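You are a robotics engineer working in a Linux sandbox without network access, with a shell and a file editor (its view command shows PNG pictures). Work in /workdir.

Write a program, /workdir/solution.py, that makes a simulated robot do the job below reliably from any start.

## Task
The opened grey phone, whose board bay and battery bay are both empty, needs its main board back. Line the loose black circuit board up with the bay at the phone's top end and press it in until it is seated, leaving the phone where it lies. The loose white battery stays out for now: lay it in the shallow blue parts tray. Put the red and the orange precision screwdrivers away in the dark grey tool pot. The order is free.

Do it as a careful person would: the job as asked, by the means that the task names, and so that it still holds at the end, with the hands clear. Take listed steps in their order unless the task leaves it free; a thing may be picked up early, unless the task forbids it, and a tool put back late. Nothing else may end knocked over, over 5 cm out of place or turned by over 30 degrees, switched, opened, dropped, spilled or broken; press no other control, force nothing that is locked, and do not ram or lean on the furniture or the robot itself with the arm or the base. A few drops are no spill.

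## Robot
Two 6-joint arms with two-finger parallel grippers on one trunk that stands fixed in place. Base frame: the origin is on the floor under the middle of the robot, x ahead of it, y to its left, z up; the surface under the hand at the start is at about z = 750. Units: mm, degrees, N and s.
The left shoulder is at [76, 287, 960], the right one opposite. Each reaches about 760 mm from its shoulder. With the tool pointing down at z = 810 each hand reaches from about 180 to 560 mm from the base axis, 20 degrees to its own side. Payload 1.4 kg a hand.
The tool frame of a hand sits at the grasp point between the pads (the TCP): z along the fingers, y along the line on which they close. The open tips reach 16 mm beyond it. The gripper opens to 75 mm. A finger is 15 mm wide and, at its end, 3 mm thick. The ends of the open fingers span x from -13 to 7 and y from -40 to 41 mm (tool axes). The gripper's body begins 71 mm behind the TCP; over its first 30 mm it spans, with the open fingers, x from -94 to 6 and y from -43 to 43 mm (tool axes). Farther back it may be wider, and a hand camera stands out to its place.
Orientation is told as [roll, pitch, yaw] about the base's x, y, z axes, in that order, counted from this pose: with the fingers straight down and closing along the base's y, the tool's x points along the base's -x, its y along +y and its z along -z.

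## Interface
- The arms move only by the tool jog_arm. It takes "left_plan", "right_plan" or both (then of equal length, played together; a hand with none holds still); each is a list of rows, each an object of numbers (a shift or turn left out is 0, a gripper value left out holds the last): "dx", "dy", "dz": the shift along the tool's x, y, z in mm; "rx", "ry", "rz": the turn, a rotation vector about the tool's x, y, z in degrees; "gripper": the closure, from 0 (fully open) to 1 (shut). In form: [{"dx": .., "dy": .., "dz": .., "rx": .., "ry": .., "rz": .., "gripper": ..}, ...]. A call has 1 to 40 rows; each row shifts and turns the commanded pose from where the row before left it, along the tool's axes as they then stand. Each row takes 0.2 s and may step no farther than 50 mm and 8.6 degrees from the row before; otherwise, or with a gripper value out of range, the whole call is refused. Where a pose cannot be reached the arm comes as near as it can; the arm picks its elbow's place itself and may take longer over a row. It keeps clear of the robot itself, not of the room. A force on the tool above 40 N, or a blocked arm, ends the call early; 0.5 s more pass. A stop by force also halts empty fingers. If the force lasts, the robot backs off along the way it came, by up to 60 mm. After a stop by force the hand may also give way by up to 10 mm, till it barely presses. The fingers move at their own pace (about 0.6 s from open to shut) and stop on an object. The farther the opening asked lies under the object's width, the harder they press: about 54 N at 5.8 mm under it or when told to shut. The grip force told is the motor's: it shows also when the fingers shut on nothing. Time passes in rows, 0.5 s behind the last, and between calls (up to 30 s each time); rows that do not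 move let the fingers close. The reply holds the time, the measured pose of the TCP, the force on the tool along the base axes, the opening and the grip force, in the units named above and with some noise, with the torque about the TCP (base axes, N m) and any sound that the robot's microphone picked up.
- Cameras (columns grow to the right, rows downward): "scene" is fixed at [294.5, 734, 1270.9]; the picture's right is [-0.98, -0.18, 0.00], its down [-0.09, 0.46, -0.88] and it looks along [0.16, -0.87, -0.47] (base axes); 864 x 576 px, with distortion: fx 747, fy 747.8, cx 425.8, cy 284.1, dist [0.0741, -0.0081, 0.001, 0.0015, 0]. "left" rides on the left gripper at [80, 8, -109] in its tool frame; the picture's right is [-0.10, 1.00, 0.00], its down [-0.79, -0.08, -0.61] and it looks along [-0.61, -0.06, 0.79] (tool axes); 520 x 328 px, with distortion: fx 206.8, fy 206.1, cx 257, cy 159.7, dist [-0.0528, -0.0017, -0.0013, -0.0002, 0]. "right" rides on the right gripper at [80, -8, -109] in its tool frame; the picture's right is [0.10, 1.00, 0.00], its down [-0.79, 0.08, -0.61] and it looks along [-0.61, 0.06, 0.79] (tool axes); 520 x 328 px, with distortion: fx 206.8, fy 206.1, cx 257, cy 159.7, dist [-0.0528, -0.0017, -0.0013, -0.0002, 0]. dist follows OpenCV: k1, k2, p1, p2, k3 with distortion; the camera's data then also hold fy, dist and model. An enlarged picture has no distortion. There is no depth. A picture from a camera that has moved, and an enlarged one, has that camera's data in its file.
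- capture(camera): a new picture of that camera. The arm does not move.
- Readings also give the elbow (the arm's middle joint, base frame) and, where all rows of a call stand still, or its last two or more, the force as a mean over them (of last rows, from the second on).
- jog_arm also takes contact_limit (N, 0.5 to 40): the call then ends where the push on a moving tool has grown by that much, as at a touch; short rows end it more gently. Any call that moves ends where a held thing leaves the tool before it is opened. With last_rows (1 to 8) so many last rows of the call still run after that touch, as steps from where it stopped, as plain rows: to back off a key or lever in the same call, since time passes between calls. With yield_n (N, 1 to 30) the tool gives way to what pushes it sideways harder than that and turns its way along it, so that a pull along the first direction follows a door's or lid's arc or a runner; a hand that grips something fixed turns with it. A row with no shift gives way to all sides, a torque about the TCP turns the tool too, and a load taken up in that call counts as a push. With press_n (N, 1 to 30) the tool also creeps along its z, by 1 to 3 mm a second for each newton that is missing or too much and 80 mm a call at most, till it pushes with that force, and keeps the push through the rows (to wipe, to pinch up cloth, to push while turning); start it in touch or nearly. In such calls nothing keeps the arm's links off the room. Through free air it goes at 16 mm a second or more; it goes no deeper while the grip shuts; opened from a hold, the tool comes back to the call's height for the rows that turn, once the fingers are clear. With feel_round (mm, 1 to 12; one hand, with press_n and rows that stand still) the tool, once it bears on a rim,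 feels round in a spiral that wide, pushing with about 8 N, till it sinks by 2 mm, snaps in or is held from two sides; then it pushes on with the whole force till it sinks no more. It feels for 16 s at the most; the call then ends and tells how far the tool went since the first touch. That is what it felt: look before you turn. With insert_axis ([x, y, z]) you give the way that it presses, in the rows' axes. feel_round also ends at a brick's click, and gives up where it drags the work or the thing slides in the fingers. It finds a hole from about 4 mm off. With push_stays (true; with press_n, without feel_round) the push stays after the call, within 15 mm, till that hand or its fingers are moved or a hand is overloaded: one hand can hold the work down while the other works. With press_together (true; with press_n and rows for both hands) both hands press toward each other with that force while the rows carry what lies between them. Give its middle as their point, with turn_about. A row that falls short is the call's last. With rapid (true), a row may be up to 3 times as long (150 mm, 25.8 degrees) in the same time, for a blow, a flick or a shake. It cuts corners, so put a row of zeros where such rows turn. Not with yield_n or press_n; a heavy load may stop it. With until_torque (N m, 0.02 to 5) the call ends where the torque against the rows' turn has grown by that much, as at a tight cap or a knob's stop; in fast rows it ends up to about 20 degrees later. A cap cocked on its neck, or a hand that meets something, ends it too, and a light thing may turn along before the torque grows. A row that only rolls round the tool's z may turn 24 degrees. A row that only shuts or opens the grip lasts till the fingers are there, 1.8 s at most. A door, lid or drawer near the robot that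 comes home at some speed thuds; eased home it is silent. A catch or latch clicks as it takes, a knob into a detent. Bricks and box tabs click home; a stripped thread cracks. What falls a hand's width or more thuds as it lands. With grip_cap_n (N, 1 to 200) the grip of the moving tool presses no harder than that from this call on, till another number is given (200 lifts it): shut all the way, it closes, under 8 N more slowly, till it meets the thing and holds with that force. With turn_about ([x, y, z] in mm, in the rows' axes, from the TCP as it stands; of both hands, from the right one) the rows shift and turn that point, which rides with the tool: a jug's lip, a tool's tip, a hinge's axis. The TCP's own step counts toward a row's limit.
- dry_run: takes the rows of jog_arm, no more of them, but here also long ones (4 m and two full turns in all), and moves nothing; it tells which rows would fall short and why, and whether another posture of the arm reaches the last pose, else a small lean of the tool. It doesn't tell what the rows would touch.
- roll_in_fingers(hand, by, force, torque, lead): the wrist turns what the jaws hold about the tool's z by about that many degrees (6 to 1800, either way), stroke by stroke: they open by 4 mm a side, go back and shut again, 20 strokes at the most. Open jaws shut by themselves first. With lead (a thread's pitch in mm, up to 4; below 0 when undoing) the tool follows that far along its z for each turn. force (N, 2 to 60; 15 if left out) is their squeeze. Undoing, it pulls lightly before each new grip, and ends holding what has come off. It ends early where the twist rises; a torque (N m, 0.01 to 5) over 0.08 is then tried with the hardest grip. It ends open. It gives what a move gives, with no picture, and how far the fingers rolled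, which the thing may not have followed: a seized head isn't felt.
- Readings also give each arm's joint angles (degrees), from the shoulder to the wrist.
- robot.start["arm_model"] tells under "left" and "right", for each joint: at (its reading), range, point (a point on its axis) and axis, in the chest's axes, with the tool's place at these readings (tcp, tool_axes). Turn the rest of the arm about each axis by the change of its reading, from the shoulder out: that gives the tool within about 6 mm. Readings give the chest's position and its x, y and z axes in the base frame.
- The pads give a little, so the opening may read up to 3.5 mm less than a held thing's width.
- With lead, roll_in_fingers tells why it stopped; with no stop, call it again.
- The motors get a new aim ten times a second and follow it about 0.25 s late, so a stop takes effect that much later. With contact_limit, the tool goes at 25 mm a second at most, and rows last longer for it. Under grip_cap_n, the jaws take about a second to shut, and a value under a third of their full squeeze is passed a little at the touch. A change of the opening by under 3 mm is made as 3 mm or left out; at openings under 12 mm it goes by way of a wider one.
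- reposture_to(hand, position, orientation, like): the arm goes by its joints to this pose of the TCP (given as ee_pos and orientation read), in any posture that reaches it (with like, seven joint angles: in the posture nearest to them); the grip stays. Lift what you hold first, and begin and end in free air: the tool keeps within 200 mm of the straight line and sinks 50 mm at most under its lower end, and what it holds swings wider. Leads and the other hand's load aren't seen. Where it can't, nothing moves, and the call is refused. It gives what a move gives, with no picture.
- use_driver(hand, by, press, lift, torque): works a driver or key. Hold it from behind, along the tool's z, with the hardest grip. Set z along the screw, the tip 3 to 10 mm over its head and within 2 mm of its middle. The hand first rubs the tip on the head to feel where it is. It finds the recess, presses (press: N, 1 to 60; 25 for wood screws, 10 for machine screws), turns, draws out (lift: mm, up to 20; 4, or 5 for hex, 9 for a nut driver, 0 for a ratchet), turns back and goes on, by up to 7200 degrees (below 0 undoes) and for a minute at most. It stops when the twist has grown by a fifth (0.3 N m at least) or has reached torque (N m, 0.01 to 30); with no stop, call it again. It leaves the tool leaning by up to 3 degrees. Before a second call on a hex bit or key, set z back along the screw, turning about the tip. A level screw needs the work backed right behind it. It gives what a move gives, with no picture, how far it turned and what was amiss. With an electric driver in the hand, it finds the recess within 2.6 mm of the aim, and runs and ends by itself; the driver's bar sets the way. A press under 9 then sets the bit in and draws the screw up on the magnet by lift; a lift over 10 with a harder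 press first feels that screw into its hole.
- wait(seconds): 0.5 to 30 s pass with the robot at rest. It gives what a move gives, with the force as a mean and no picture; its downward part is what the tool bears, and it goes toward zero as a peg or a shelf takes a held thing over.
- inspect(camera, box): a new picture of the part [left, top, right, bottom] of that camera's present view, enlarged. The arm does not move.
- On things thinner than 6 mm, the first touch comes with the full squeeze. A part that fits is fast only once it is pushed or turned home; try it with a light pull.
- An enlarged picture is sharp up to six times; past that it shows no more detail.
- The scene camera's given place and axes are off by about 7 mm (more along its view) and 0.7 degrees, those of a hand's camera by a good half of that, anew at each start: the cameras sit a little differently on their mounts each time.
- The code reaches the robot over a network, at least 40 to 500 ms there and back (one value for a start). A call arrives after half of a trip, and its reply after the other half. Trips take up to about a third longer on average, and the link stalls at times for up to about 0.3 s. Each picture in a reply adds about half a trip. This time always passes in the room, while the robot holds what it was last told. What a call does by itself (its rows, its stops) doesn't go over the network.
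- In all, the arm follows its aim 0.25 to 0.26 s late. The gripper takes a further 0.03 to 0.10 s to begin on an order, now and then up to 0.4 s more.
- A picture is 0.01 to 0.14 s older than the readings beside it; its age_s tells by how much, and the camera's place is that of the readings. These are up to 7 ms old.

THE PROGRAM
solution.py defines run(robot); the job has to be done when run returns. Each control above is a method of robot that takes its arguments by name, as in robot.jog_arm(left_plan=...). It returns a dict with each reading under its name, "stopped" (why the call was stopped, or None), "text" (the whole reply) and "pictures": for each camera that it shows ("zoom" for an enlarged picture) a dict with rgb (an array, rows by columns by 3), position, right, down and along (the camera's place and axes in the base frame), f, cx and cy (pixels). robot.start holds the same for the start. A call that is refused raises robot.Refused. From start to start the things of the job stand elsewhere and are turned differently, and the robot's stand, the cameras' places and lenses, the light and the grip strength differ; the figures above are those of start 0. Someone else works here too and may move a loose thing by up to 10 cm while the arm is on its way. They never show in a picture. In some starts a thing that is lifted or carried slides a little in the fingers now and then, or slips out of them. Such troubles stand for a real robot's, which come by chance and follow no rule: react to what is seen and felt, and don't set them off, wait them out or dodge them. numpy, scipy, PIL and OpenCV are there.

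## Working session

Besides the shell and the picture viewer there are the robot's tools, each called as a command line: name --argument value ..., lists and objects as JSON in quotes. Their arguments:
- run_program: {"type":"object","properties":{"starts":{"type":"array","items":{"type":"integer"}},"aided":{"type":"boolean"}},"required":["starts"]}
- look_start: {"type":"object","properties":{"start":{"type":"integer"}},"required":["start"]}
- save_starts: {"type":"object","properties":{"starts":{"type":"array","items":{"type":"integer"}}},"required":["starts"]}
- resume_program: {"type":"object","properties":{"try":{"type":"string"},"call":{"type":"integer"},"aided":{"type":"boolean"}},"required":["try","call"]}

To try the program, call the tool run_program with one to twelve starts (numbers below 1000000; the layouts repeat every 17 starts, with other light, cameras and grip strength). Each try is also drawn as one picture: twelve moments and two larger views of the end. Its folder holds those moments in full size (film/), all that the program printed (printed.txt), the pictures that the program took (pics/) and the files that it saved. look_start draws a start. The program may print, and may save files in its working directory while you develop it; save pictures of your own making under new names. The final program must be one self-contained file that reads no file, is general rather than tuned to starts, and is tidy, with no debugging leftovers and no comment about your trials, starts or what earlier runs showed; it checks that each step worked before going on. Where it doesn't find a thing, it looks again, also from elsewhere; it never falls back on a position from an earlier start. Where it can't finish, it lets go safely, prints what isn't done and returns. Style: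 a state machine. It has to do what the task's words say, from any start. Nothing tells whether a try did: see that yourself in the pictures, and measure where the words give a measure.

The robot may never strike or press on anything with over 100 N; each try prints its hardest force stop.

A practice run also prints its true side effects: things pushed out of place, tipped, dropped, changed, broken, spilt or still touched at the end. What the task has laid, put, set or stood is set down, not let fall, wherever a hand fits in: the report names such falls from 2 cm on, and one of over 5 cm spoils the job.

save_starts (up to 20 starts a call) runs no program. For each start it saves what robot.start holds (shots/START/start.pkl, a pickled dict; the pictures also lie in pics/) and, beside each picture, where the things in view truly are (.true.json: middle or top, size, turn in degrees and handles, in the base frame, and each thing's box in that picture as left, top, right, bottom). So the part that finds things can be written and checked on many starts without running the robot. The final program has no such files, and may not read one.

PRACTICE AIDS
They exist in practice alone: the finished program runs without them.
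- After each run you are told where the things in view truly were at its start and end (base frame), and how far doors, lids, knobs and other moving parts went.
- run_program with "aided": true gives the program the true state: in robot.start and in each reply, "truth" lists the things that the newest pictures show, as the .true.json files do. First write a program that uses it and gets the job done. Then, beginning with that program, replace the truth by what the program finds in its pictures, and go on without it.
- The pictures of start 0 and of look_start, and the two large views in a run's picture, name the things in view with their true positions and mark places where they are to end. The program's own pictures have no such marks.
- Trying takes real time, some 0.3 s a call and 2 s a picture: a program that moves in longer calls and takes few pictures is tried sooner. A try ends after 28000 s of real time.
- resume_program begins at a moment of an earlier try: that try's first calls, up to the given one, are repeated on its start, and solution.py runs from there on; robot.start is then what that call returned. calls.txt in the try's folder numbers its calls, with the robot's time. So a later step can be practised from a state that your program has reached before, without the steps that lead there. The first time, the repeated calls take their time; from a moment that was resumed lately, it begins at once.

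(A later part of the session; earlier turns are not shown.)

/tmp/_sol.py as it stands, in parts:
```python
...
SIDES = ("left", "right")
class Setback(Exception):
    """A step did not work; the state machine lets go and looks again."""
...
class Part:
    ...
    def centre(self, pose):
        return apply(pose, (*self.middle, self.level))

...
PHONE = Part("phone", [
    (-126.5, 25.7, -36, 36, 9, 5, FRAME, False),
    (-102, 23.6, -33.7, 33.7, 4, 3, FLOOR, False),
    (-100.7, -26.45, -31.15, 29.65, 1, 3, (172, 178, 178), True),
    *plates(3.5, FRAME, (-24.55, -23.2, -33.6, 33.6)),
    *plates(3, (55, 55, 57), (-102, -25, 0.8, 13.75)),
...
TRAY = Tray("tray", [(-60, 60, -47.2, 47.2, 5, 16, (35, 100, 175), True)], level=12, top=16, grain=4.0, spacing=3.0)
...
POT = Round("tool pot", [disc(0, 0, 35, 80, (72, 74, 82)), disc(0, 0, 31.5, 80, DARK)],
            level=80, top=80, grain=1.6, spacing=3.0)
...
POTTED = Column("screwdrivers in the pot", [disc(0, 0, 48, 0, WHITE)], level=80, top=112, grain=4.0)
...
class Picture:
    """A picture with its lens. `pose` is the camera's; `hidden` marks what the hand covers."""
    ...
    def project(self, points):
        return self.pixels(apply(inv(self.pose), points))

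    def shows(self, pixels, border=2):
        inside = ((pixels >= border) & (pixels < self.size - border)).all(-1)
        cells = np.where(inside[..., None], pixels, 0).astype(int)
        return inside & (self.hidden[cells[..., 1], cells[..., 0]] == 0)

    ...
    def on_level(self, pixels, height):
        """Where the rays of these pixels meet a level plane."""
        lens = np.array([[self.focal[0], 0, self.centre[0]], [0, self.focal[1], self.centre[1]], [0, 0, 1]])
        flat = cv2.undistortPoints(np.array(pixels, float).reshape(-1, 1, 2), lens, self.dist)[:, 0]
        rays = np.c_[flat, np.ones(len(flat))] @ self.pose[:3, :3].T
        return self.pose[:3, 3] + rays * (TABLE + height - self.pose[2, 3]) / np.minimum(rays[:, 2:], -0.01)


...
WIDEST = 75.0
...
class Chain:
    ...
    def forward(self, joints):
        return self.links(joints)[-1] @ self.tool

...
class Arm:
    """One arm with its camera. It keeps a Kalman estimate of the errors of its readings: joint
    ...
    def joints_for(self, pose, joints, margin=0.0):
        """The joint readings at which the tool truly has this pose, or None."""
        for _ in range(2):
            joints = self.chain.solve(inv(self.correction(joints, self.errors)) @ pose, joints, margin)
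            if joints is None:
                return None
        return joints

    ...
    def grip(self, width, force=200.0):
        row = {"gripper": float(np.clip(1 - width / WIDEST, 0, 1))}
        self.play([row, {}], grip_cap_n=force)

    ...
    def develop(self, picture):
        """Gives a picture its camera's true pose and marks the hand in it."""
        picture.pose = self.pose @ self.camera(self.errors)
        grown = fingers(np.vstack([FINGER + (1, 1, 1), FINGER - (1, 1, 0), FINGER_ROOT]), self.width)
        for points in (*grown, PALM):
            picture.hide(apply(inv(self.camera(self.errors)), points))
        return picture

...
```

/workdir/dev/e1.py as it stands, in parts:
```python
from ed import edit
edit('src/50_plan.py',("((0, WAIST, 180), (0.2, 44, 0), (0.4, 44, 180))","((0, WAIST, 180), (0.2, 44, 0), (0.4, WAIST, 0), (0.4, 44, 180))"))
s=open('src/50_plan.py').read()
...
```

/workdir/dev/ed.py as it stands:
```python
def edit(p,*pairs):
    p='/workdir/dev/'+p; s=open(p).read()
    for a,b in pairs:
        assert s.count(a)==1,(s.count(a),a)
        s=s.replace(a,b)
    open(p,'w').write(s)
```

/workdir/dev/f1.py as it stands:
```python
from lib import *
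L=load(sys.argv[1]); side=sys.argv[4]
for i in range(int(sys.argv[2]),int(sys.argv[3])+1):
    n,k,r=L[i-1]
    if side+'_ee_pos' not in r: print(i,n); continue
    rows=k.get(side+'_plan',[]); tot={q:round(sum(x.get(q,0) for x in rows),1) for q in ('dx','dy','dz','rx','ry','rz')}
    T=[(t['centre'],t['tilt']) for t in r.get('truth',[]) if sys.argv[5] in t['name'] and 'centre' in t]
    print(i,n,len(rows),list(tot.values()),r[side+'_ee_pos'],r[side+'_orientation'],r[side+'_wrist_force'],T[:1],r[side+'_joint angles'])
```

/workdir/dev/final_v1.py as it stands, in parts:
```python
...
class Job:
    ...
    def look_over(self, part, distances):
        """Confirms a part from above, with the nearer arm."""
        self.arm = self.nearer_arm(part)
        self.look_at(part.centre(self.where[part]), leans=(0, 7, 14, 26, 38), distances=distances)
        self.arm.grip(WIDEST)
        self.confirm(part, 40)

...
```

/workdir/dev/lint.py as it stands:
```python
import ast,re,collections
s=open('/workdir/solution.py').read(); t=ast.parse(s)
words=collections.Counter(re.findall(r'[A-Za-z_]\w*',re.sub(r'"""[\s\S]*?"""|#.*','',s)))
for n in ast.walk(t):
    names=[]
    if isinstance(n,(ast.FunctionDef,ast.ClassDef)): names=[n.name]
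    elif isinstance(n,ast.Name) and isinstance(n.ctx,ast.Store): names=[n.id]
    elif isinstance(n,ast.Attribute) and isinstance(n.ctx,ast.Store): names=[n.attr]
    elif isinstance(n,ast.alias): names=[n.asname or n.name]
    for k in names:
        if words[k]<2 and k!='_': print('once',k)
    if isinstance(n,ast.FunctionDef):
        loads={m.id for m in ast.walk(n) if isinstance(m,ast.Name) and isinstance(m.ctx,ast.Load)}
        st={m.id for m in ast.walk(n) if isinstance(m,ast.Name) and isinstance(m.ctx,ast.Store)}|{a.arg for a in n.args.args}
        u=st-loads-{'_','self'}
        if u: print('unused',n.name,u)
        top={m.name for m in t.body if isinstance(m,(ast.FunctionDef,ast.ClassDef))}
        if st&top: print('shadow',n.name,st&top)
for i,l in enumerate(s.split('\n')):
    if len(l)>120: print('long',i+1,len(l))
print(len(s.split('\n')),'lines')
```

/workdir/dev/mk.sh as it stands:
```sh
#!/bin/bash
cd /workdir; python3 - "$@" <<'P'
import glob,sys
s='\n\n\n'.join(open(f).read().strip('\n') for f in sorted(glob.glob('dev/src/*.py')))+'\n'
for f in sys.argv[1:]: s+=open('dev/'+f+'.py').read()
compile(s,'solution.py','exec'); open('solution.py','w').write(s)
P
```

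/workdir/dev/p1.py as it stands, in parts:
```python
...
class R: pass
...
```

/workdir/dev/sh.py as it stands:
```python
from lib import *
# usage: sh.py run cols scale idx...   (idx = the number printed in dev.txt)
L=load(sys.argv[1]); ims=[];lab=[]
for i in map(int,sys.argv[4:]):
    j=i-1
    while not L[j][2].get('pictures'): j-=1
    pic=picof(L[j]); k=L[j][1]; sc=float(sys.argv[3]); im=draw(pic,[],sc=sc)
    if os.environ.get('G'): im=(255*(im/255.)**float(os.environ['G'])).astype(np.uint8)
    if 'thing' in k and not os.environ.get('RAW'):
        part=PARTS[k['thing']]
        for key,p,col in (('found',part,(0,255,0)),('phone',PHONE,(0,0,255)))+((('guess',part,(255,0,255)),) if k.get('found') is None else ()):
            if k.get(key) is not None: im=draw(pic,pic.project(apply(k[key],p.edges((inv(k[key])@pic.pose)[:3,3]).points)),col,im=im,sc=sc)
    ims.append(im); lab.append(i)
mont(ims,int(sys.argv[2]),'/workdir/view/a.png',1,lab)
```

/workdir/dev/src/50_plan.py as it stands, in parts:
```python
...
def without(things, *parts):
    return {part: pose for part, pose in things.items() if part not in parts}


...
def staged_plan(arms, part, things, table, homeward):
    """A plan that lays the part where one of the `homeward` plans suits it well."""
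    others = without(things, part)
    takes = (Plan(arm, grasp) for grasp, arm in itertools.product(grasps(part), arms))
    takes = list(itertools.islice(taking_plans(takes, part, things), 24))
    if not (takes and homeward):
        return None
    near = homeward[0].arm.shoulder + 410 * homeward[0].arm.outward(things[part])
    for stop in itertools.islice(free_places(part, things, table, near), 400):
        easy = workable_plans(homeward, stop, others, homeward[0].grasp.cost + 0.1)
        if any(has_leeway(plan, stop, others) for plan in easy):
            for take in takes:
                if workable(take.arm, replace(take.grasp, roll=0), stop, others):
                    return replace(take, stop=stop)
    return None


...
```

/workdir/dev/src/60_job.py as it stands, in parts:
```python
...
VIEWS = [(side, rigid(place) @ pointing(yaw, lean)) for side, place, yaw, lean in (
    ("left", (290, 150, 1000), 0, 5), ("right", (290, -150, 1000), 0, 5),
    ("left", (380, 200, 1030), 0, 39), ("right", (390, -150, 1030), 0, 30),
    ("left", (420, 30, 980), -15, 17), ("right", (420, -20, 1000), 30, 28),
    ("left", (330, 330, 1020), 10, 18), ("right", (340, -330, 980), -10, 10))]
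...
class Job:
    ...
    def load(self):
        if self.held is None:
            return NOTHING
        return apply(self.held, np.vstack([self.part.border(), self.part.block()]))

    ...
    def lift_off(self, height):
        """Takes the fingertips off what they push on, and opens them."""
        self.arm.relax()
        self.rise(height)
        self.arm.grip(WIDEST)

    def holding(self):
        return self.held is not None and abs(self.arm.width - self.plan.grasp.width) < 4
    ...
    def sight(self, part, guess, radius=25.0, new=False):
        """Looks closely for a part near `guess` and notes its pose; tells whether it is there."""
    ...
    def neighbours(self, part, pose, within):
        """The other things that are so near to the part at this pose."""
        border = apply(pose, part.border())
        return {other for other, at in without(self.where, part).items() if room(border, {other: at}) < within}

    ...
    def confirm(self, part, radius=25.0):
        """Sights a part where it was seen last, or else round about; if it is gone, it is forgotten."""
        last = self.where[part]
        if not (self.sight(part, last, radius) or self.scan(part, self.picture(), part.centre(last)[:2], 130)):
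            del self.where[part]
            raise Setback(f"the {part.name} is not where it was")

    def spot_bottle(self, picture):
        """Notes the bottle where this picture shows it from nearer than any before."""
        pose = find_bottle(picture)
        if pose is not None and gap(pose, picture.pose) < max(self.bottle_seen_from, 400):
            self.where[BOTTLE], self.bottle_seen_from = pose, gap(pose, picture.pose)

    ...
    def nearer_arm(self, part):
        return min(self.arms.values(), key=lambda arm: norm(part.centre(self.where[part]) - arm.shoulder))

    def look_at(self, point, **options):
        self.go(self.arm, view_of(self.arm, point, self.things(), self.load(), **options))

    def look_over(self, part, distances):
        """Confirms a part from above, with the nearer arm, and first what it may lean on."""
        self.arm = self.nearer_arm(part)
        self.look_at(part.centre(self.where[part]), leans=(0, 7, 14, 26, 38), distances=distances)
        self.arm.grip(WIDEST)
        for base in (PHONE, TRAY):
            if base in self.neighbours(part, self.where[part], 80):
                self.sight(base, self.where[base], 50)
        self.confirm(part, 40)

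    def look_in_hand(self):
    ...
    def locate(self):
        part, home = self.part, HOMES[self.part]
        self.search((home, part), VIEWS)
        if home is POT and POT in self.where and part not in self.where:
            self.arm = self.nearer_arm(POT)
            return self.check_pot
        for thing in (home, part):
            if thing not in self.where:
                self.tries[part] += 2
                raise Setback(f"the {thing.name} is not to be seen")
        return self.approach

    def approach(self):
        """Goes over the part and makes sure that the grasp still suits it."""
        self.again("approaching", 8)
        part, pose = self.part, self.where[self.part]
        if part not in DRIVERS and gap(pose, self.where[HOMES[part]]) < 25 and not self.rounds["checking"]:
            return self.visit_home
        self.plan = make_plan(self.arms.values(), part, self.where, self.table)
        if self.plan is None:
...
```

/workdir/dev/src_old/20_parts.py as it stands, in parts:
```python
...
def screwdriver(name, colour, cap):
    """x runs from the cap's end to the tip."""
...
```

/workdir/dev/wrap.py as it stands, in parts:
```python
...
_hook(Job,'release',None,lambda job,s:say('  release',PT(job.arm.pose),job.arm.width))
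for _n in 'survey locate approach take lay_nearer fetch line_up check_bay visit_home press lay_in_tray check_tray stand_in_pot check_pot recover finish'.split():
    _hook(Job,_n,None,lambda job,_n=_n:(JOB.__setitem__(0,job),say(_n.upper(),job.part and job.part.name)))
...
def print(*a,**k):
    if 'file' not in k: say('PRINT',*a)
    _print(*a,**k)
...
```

```bash
cd /workdir; grep -n "pot\|plan" runs/030_start209/dev.txt | cut -c1-200 | sed -n 1,40p; cd dev; python3 f1.py 030_start209 116 126 left pot | cut -c1-230
```

```text
16: 11    wide tool pot 0.45(480,221) 0.25(278,-172) 0.24(430,97)
17: 12   sight l tool pot OK m 0.55 sup 0.92 sh 0.62 X0 [481.1 224.2 750.0 | 0.0 0.0 3.7]err [  1.1 -18.8] true [480, 243, 790] y-172 t0
19: 13   scenepot True m 0.52 sup 0.68 sh 1.00 err [  7.5 -33.2] true [480, 243, 790] y-172 t0
20: 16   scenepot True m 0.53 sup 0.67 sh 1.00 err [  7.5 -33.2] true [480, 243, 790] y-172 t0
24: 22   scenepot True m 0.53 sup 0.69 sh 1.00 err [  7.5 -33.2] true [480, 243, 790] y-172 t0
28: 23   plan ('left', Grasp(cost=2.0, along=0, yaw=270, lean=0, roll=0, width=44, opening=58, across=0.0, up=0.0), 'None')
29: 25   scenepot False m 0.24 sup 0.69 sh 1.00 
36: 40   scenepot True m 0.52 sup 0.66 sh 1.00 err [  7.5 -33.2] true [480, 243, 790] y-172 t0
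55: 96   plan ('left', Grasp(cost=1.1, along=23.0, yaw=0, lean=7, roll=0, width=7, opening=26.0, across=0.0, up=0.0), '[364.6 153.8 750.0 | 0.0 0.0 59.4]')
56: 98   scenepot True m 0.53 sup 0.68 sh 1.00 err [  7.5 -33.2] true [480, 243, 790] y-172 t0
59:100   plan ('left', Grasp(cost=4.9, along=44, yaw=0, lean=7, roll=-20, width=7, opening=21.0, across=0.0, up=0.0), '[365.9 153.1 750.0 | 0.0 0.0 61.2]')
60:102   scenepot True m 0.53 sup 0.68 sh 1.00 err [  7.5 -33.2] true [480, 243, 790] y-172 t0
67:117   scenepot False m 0.41 sup 0.53 sh 1.00 
72:128   plan ('left', Grasp(cost=0.0, along=23.0, yaw=180, lean=0, roll=0, width=7, opening=26.0, across=0.0, up=0.0), 'None')
73:130   scenepot True m 0.51 sup 0.65 sh 1.00 err [  7.3 -33.8] true [493, 242, 790] y-172 t0
80:143   scenepot False m 0.40 sup 0.45 sh 1.00 
81:144   sight l tool pot OK m 0.52 sup 0.70 sh 1.00 X2 [487.3 241.3 750.0 | 0.0 0.0 0.1]err [-5.7 -0.7] true [493, 242, 790] y-172 t0
83:147   scenepot True m 0.49 sup 0.69 sh 1.00 err [  7.3 -33.8] true [493, 242, 790] y-172 t0
87:157   scenepot True m 0.39 sup 0.73 sh 1.00 err [  6.3 -33.8] true [494, 242, 790] y-173 t0
88:158   sight l tool pot OK m 0.34 sup 0.68 sh 1.00 X1 [486.8 241.1 750.0 | 0.0 0.0 -2.4]err [-7.2 -0.9] true [494, 242, 790] y-173 t0
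90:159 PRINT the red screwdriver stands in the pot
93:159   plan ('right', Grasp(cost=0.2, along=44, yaw=0, lean=0, roll=0, width=7, opening=26.0, across=0.0, up=0.0), '[343.3 -78.2 750.0 | 0.0 0.0 93.1]')
94:162   scenepot True m 0.41 sup 0.63 sh 1.00 err [  6.3 -33.8] true [494, 242, 790] y-173 t0
101:175   scenepot True m 0.40 sup 0.62 sh 1.00 err [  6.3 -33.8] true [494, 242, 790] y-173 t0
106:183   plan ('left', Grasp(cost=0.0, along=23.0, yaw=180, lean=0, roll=0, width=7, opening=26.0, across=0.0, up=0.0), 'None')
107:186   scenepot True m 0.40 sup 0.62 sh 1.00 err [  6.3 -33.8] true [494, 242, 790] y-173 t0
114:202   scenepot False m 0.34 sup 0.54 sh 1.00 
115:203   sight l tool pot OK m 0.45 sup 0.70 sh 1.00 X1 [486.9 241.4 750.0 | 0.0 0.0 -1.6]err [-7.1 -0.6] true [494, 242, 790] y-173 t0
117:206   scenepot True m 0.39 sup 0.66 sh 1.00 err [  6.3 -33.8] true [494, 242, 790] y-173 t0
121:216   scenepot True m 0.34 sup 0.65 sh 1.00 err [  7.5 -32.8] true [496, 241, 790] y-173 t0
122:217   sight l tool pot OK m 0.32 sup 0.64 sh 1.00 X1 [488.6 239.5 750.0 | 0.0 0.0 -1.1]err [-7.4 -1.5] true [496, 241, 790] y-173 t0
124:218 PRINT the orange screwdriver stands in the pot
127:218   plan ('right', Grasp(cost=0.0, along=0, yaw=90, lean=0, roll=0, width=61.5, opening=75.0, across=0.0, up=0.0), 'None')
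128:221   scenepot False m 0.30 sup 0.40 sh 1.00 
139:240   scenepot False m 0.25 sup 0.44 sh 1.00 
144:243   plan ('right', Grasp(cost=0.0, along=0, yaw=90, lean=0, roll=0, width=61.5, opening=75.0, across=0.0, up=0.0), 'None')
145:245   scenepot False m 0.24 sup 0.76 sh 0.71 
151:260   scenepot False m 0.28 sup 0.46 sh 1.00 
116 jog_arm 16 [-41.0, -109.8, 15.3, -21.8, -6.7, -58.8] [393.8, 191.0, 807.3] [-1.2, -5.8, 60.6] [-3.0, 1.6, 0.7] [([480.0, 243.0, 790.0], 0)] [13.7, 27.7, 0.0, 110.5, 39.1, 95.3, 74.1]
117 inspect
118 jog_arm 1 [2.8, -0.6, 21.1, 0.8, -0.4, 0.1] [397.5, 188.7, 790.2] [-2.2, -6.1, 60.7] [-0.8, -0.2, 3.0] [([480.0, 243.0, 790.0], 0)] [13.9, 29.8, 0.0, 111.9, 34.5, 95.3, 74.3]
119 jog_arm 1 [-0.6, 1.2, -8.6, 0.2, -0.2, 0.6] [392.2, 189.5, 789.1] [-1.3, -6.2, 60.3] [5.6, -1.5, -2.5] [([480.0, 243.0, 790.0], 0)] [14.1, 29.7, 0.0, 112.4, 35.1, 95.6, 74.2]
120 jog_arm 1 [-1.3, -5.7, 5.7, 0.6, 0.6, -0.4] [400.0, 188.6, 790.5] [-2.5, -6.1, 60.3] [2.8, -0.8, -0.2] [([480.0, 243.0, 790.0], 0)] [13.8, 30.1, 0.0, 111.4, 34.5, 95.2, 73.8]
121 jog_arm 1 [0.5, 3.5, -6.1, -0.3, -0.7, -0.1] [396.9, 189.0, 790.7] [-1.6, -6.4, 60.1] [4.0, -0.3, -3.3] [([480.0, 243.0, 790.0], 0)] [14.1, 30.0, 0.0, 111.4, 35.3, 95.7, 74.0]
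122 jog_arm 9 [4.8, 4.6, 31.9, -0.9, 0.6, 0.0] [398.8, 189.7, 770.5] [-2.4, -6.9, 60.4] [-1.3, 0.4, 4.8] [([490.0, 243.0, 790.0], 0)] [14.1, 32.5, 0.0, 113.1, 30.3, 96.1, 74.1]
123 jog_arm 1 [-0.8, 7.3, 4.0, -1.6, -0.7, 0.3] [397.1, 190.4, 768.9] [-2.0, -7.0, 60.4] [-1.9, 0.5, 5.8] [([490.0, 243.0, 790.0], 0)] [14.2, 32.6, 0.0, 113.3, 30.3, 96.2, 74.2]
124 jog_arm 1 [-2.8, -11.1, -10.6, 2.4, -0.3, -0.3] [396.6, 190.5, 769.8] [-1.9, -7.0, 60.4] [2.2, -0.8, -0.9] [([490.0, 243.0, 790.0], 0)] [14.1, 32.5, 0.0, 113.3, 30.5, 96.2, 74.2]
125 jog_arm 2 [0, 0, 0, 0, 0, 0] [396.8, 190.4, 770.0] [-1.9, -7.1, 60.4] [0.2, 0.0, 1.3] [([493.0, 242.0, 790.0], 0)] [14.2, 32.5, 0.0, 113.3, 30.5, 96.3, 74.3]
126 jog_arm 7 [-7.3, -6.0, -49.6, 1.0, -0.4, -0.1] [398.7, 189.8, 812.3] [-2.2, -7.1, 60.5] [0.8, 0.7, -2.6] [([493.0, 242.0, 790.0], 0)] [14.2, 27.0, 0.0, 110.2, 38.8, 96.3, 74.4]
```

```bash
cd /workdir; grep -n "red\|SURVEY\|LOCATE" runs/030_start208/dev.txt | cut -c1-200 | sed -n 1,45p
```

```text
1:  1 SURVEY None
16: 13    wide red screwdriver 0.15(471,247) 0.15(427,33) 0.12(477,35)
17: 14   sight l red screwdriver NO m 0.20 None [471.9 247.7 754.5]
18: 15   sight l red screwdriver NO m 0.20 None [427.9  33.7 754.5]
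19: 16   sight l red screwdriver NO m 0.19 None [477.9  35.7 754.5]
35: 29    wide red screwdriver 0.16(509,-18) 0.14(467,-246) 0.13(519,-236)
36: 30   sight r red screwdriver NO m 0.20 None [509.4 -18.3 754.5]
37: 31   sight r red screwdriver NO m 0.20 None [ 467.4 -246.3  754.5]
38: 32   sight r red screwdriver NO m 0.20 None [ 519.4 -236.3  754.5]
52: 45    wide red screwdriver 0.18(1077,-82) 0.18(1071,399) 0.16(499,255)
53: 46   sight l red screwdriver NO m 0.34 None [499.6 255.3 754.5]
61: 53    wide red screwdriver 0.16(841,-320) 0.15(807,61) 0.15(857,53)
62: 54   sight r red screwdriver NO m 0.19 None [ 841.7 -320.6  754.5]
63: 55   sight r red screwdriver NO m 0.20 None [807.7  61.4 754.5]
64: 56   sight r red screwdriver NO m 0.20 None [857.7  53.4 754.5]
68: 60 LOCATE main board
92:105 LOCATE red screwdriver
94:108    wide red screwdriver 0.15(442,252) 0.15(440,20) 0.13(492,242)
95:109   sight l red screwdriver NO m 0.20 None [442.9 252.  754.5]
96:110   sight l red screwdriver NO m 0.20 None [440.9  20.  754.5]
97:111   sight l red screwdriver NO m 0.19 None [492.9 242.  754.5]
100:115    wide red screwdriver 0.15(437,-21) 0.14(435,-249) 0.13(485,-237)
101:116   sight r red screwdriver NO m 0.20 None [437.5 -21.1 754.5]
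102:117   sight r red screwdriver NO m 0.20 None [ 435.5 -249.1  754.5]
103:118   sight r red screwdriver NO m 0.19 None [ 485.5 -237.1  754.5]
106:122    wide red screwdriver 0.19(1073,-83) 0.18(1033,352) 0.17(1075,396)
109:126    wide red screwdriver 0.16(845,-323) 0.15(811,58) 0.13(865,54)
110:127   sight r red screwdriver NO m 0.19 None [ 845.3 -323.7  754.5]
111:128   sight r red screwdriver NO m 0.20 None [811.3  58.3 754.5]
112:129   sight r red screwdriver NO m 0.20 None [865.3  54.3 754.5]
115:133    wide red screwdriver 0.55(488,255) 0.16(694,259) 0.16(644,-176)
116:134   sight l red screwdriver OK m 0.76 None [438.3 253.5 750.0 | 0.0 0.0 3.4]err [-9.8  0.5] true [499, 256, 754] y-90 t88
118:134 APPROACH red screwdriver
121:138   sight l red screwdriver OK m 0.88 None [437.0 256.5 750.0 | 0.0 0.0 4.4]err [-11.2   4.4] true [499, 256, 754] y-90 t88
122:138 TAKE red screwdriver
123:141   sight l red screwdriver OK m 0.87 None [436.8 256.5 750.0 | 0.0 0.0 4.4]err [-11.3   4.4] true [499, 256, 754] y-90 t88
125:146 TAKE red screwdriver
126:149   sight l red screwdriver OK m 0.89 None [437.9 255.2 750.0 | 0.0 0.0 4.3]err [-10.2   3. ] true [499, 256, 754] y-90 t88
129:157 LAY_NEARER red screwdriver
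133:167   sight l red screwdriver OK m 0.84 None [448.4 187.9 750.0 | 0.0 0.0 63.0]err [-10.4   1.4] true [482, 232, 754] y-31 t88
134:167 APPROACH red screwdriver
137:171   sight l red screwdriver OK m 0.88 None [448.4 186.9 750.0 | 0.0 0.0 62.8]err [-10.3   0.3] true [482, 232, 754] y-31 t88
138:171 TAKE red screwdriver
139:174   sight l red screwdriver OK m 0.86 None [448.0 186.4 750.0 | 0.0 0.0 62.6]err [-10.5  -0.3] true [482, 232, 754] y-31 t88
142:180 STAND_IN_POT red screwdriver
```

```bash
cd /workdir/dev; RAW=1 python3 sh.py 030_start208 3 0.9 13 45 46 108 133 134
```

```text
(no output)
```

View /workdir/view/a.png

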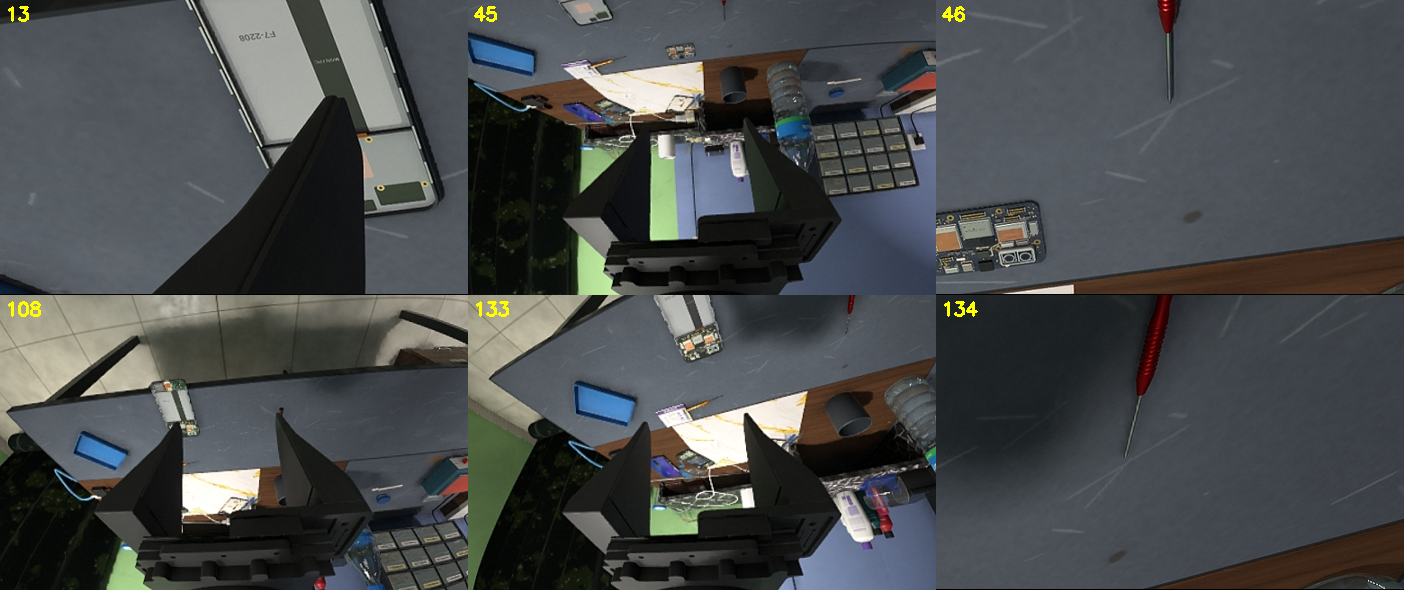

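```bash
cd /workdir/dev; cat > /tmp/e.py <<'E'
import sys; sys.path.insert(0,'/workdir/dev')
from ed import edit
edit('src/60_job.py',
('''        """Confirms a part from above, with the nearer arm, and first what it may lean on."""
''','''        """Confirms a part from above, with the nearer arm."""
'''),
('''        for base in (PHONE, TRAY):
            if base in self.neighbours(part, self.where[part], 80):
                self.sight(base, self.where[base], 50)
        self.confirm(part, 40)
''','''        self.confirm_among(part, 80)
'''),
('''    def spot_bottle(self, picture):
''','''    def confirm_among(self, part, within):
        """Confirms a part, and first what is so near that it may bear it or be in the fingers' way."""
        for base in (PHONE, TRAY):
            if base in self.neighbours(part, self.where[part], within):
                self.sight(base, self.where[base], 50)
        self.confirm(part, 38)

    def spot_bottle(self, picture):
'''),
('''        arm.grip(WIDEST)
        self.confirm(part, 35)
        return self.take''','''        arm.grip(WIDEST)
        self.confirm_among(part, 45)
        return self.take'''),
('''                raise Setback(f"the {thing.name} is not to be seen")
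        return self.approach
''','''                raise Setback(f"the {thing.name} is not to be seen")
        return self.visit_pot if home is POT and POTTED not in self.where else self.approach

    def visit_pot(self):
        """Measures the pot from near, as the hand has to keep clear of it when it takes a screwdriver."""
        self.arm = self.nearer_arm(POT)
        self.look_at(POT.centre(self.where[POT]), leans=(15, 25, 35, 45))
        self.confirm(POT, 50)
        return self.approach
'''))
edit('src/50_plan.py',
('''    others = without(things, part)
    takes = (Plan''','''    others = without(things, part)
    if POT in others:
        others[POTTED] = others[POT]
    takes = (Plan'''))
edit('wrap.py',("'survey locate approach","'survey locate visit_pot approach"))
E
python3 /tmp/e.py
cat > q3.py <<'E'
from lib import *
from p1 import layout,R
r=R(); r.start=pickle.load(open(f'/workdir/shots/0/start.pkl','rb'))
A={h:Arm(r,h) for h in SIDES}
xs=np.arange(200,801,25); ys=np.arange(500,-501,-25)
pics=[]
for side,v in VIEWS:
    a=A[side]; a.joints=a.joints_for(v,a.seed); a.told=a.chain.forward(a.joints); a.width=75
    pics.append(a.develop(Picture(r.start['pictures'][side])))
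for sub in (pics[:4],pics):
  print()
  for x in xs[::-1]:
    row=''
    for y in ys:
        pts=np.array([(x+dx,y+dy,754) for dx in(-30,0,30) for dy in (-30,0,30)])
        n=0
        for p in sub:
            mid=p.on_level(p.centre*(1,0.6),0)[0,:2]
            n+=p.shows(p.project(pts)).all() and abs(mid-(x,y)).max()<300
        row+=str(n) if n else '.'
    print(x,row)
E
python3 q3.py; python3 p1.py
```

```text
800 .111111111111122222122222111111...1111...
775 .1111111111111222222222221111111111111...
750 .1111111111111222222222221111111111111...
725 .1111111111111222222222221111111111111...
700 .1111111111111222222222221111111111111...
675 .1111111111111222222222221111111111111...
650 .1111111111222333332223332222211111111...
625 .1111111111222333332223332222111111111...
600 .1111111111122333332223332222111111111...
575 .1111111111122333332223332222111111111...
550 .1111111111122333322223332222111111111...
525 ...1........11333322222332222111111112...
500 ...11.......1132221122233232211111..11...
475 ...111......11332211111122211......111...
450 ...1111.....113332.....222211.....1111...
425 ...111111...1122221...1222211...111111...
400 ...11111111111222222222222211111111111...
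375 ...11111111111222222222222211111111111...
350 ...11111111111222222222222211111111111...
325 ...11111111111222222222222211111111111...
300 ...11111111111222222222222211111111111...
275 ...11111111111222222222222211111111111...
250 ..............1111222221111..............
225 ..............11.........11..............
200 .........................................

800 .111122223332233222144444333311...1111...
775 12222233343332333222444443332111111111...
750 .2222223343332333333444443332111111111...
725 .222222234333333343344444332211222222211.
700 .22222222433334334334444433221122222221..
675 .12222222433334344344444432221122222221..
650 .12222222434445655444465543332122222221..
625 .1222222243444666654446654332111222222...
600 .1222333343355666654446664222112322222...
575 .1222333344455666654446662222223322222...
550 .1222333344455666644446554333223322221...
525 11121222233344666644444554433223322222...
500 11122222222244655533334554543233321121...
475 11122322222233555532223344433222211221...
450 11122332222233555411112444433222212222111
425 1112233332223344331..13444433222322222111
400 11122333333333433322223344433333322222111
375 11122333333333333322223333433333322222111
350 11.11222222221222222223333323333322222111
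325 ...11222222211222222222222211122111222111
300 ...11111111111222222222222211111111111...
275 ...11111111111222222222222211111111111...
250 ..............1111222221111..............
225 ..............11.........11..............
200 .........................................
0 l a0 y0 l7 r0 | r a23 y180 l0 r-15 pot(yaw 0 lean 72 low 4) | r a23 y180 l0 r0 pot(yaw 0 lean 72 low 4) | r a0 y90 l0 r0 1.1s
1 l a0 y0 l0 r0 | l a44 y0 l0 r0 stop(455,233,59) | r a44 y0 l0 r0 stop(405,33,96) | r a0 y90 l0 r0 2.5s
2 l a0 y0 l20 r0 | l a23 y0 l22 r0 stop(455,229,59) | r a23 y0 l14 r0 stop(455,54,96) | r a0 y270 l0 r0 3.0s
3 l a0 y0 l0 r0 | l a23 y0 l0 r0 stop(380,240,59) | l a23 y180 l0 r0 pot(yaw 0 lean 66 low 4) | r a0 y90 l0 r0 2.8s
4 l a0 y0 l26 r0 | l a44 y0 l0 r0 stop(480,222,59) | r a44 y0 l38 r-15 stop(430,147,96) | None 5.7s
5 l a0 y270 l0 r0 | l a23 y0 l0 r0 stop(405,129,59) | r a23 y180 l0 r0 pot(yaw 0 lean 66 low 4) | r a0 y90 l0 r0 2.6s
6 l a0 y0 l7 r0 | l a23 y0 l0 r0 stop(455,184,59) | r a23 y0 l0 r0 stop(355,84,96) | r a0 y90 l0 r0 2.8s
7 l a0 y0 l7 r0 | l a23 y0 l0 r0 stop(405,210,59) | l a23 y180 l0 r0 pot(yaw 0 lean 66 low 4) | r a0 y90 l0 r0 2.6s
8 l a0 y0 l0 r0 | l a44 y0 l0 r0 stop(405,77,-29) | r a23 y180 l0 r0 pot(yaw 0 lean 72 low 4) | r a0 y90 l0 r0 1.7s
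9 r a0 y0 l7 r0 | l a44 y0 l0 r0 stop(380,63,-29) | r a23 y180 l0 r0 pot(yaw 0 lean 66 low 4) | r a0 y90 l0 r0 1.6s
10 l a0 y0 l20 r0 | l a44 y0 l0 r0 stop(455,196,59) | r a23 y0 l7 r-8 stop(380,96,96) | None 3.4s
11 l a0 y0 l0 r0 | l a44 y0 l0 r0 stop(480,294,-90) | l a44 y180 l7 r8 stop(455,69,96) | r a0 y270 l0 r0 3.3s
12 l a0 y0 l0 r0 | l a44 y0 l0 r0 stop(405,87,59) | r a44 y0 l0 r0 stop(330,37,96) | r a0 y90 l0 r0 2.3s
13 l a0 y0 l7 r0 | l a23 y0 l0 r0 stop(455,169,59) | r a23 y0 l0 r0 stop(355,94,96) | r a0 y90 l0 r0 2.7s
14 l a0 y0 l20 r0 | r a23 y180 l0 r-15 pot(yaw 0 lean 66 low 4) | r a23 y180 l0 r0 pot(yaw 0 lean 66 low 4) | r a0 y90 l0 r0 1.0s
15 l a0 y0 l7 r0 | l a44 y0 l0 r0 stop(405,87,-29) | r a23 y180 l0 r0 pot(yaw 0 lean 66 low 4) | r a0 y90 l0 r0 2.2s
16 l a0 y0 l0 r0 | l a23 y0 l0 r0 stop(430,186,59) | r a44 y0 l0 r0 stop(405,36,96) | r a0 y90 l0 r0 2.7s
```

```bash
cd /workdir; dev/mk.sh wrap; python3 dev/lint.py
```

```text
unused _dev {'arm', 'pic'}
unused _m {'c', 'pic'}
unused _b {'g'}
unused edges {'eye'}
unused features {'grain'}
once time
once os
once __getattr__
long 1962 138
long 1968 134
long 1974 138
long 1982 124
long 1997 152
long 2003 207
long 2006 179
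long 2009 176
long 2013 155
long 2016 134
long 2017 153
long 2024 122
long 2026 171
2037 lines
```

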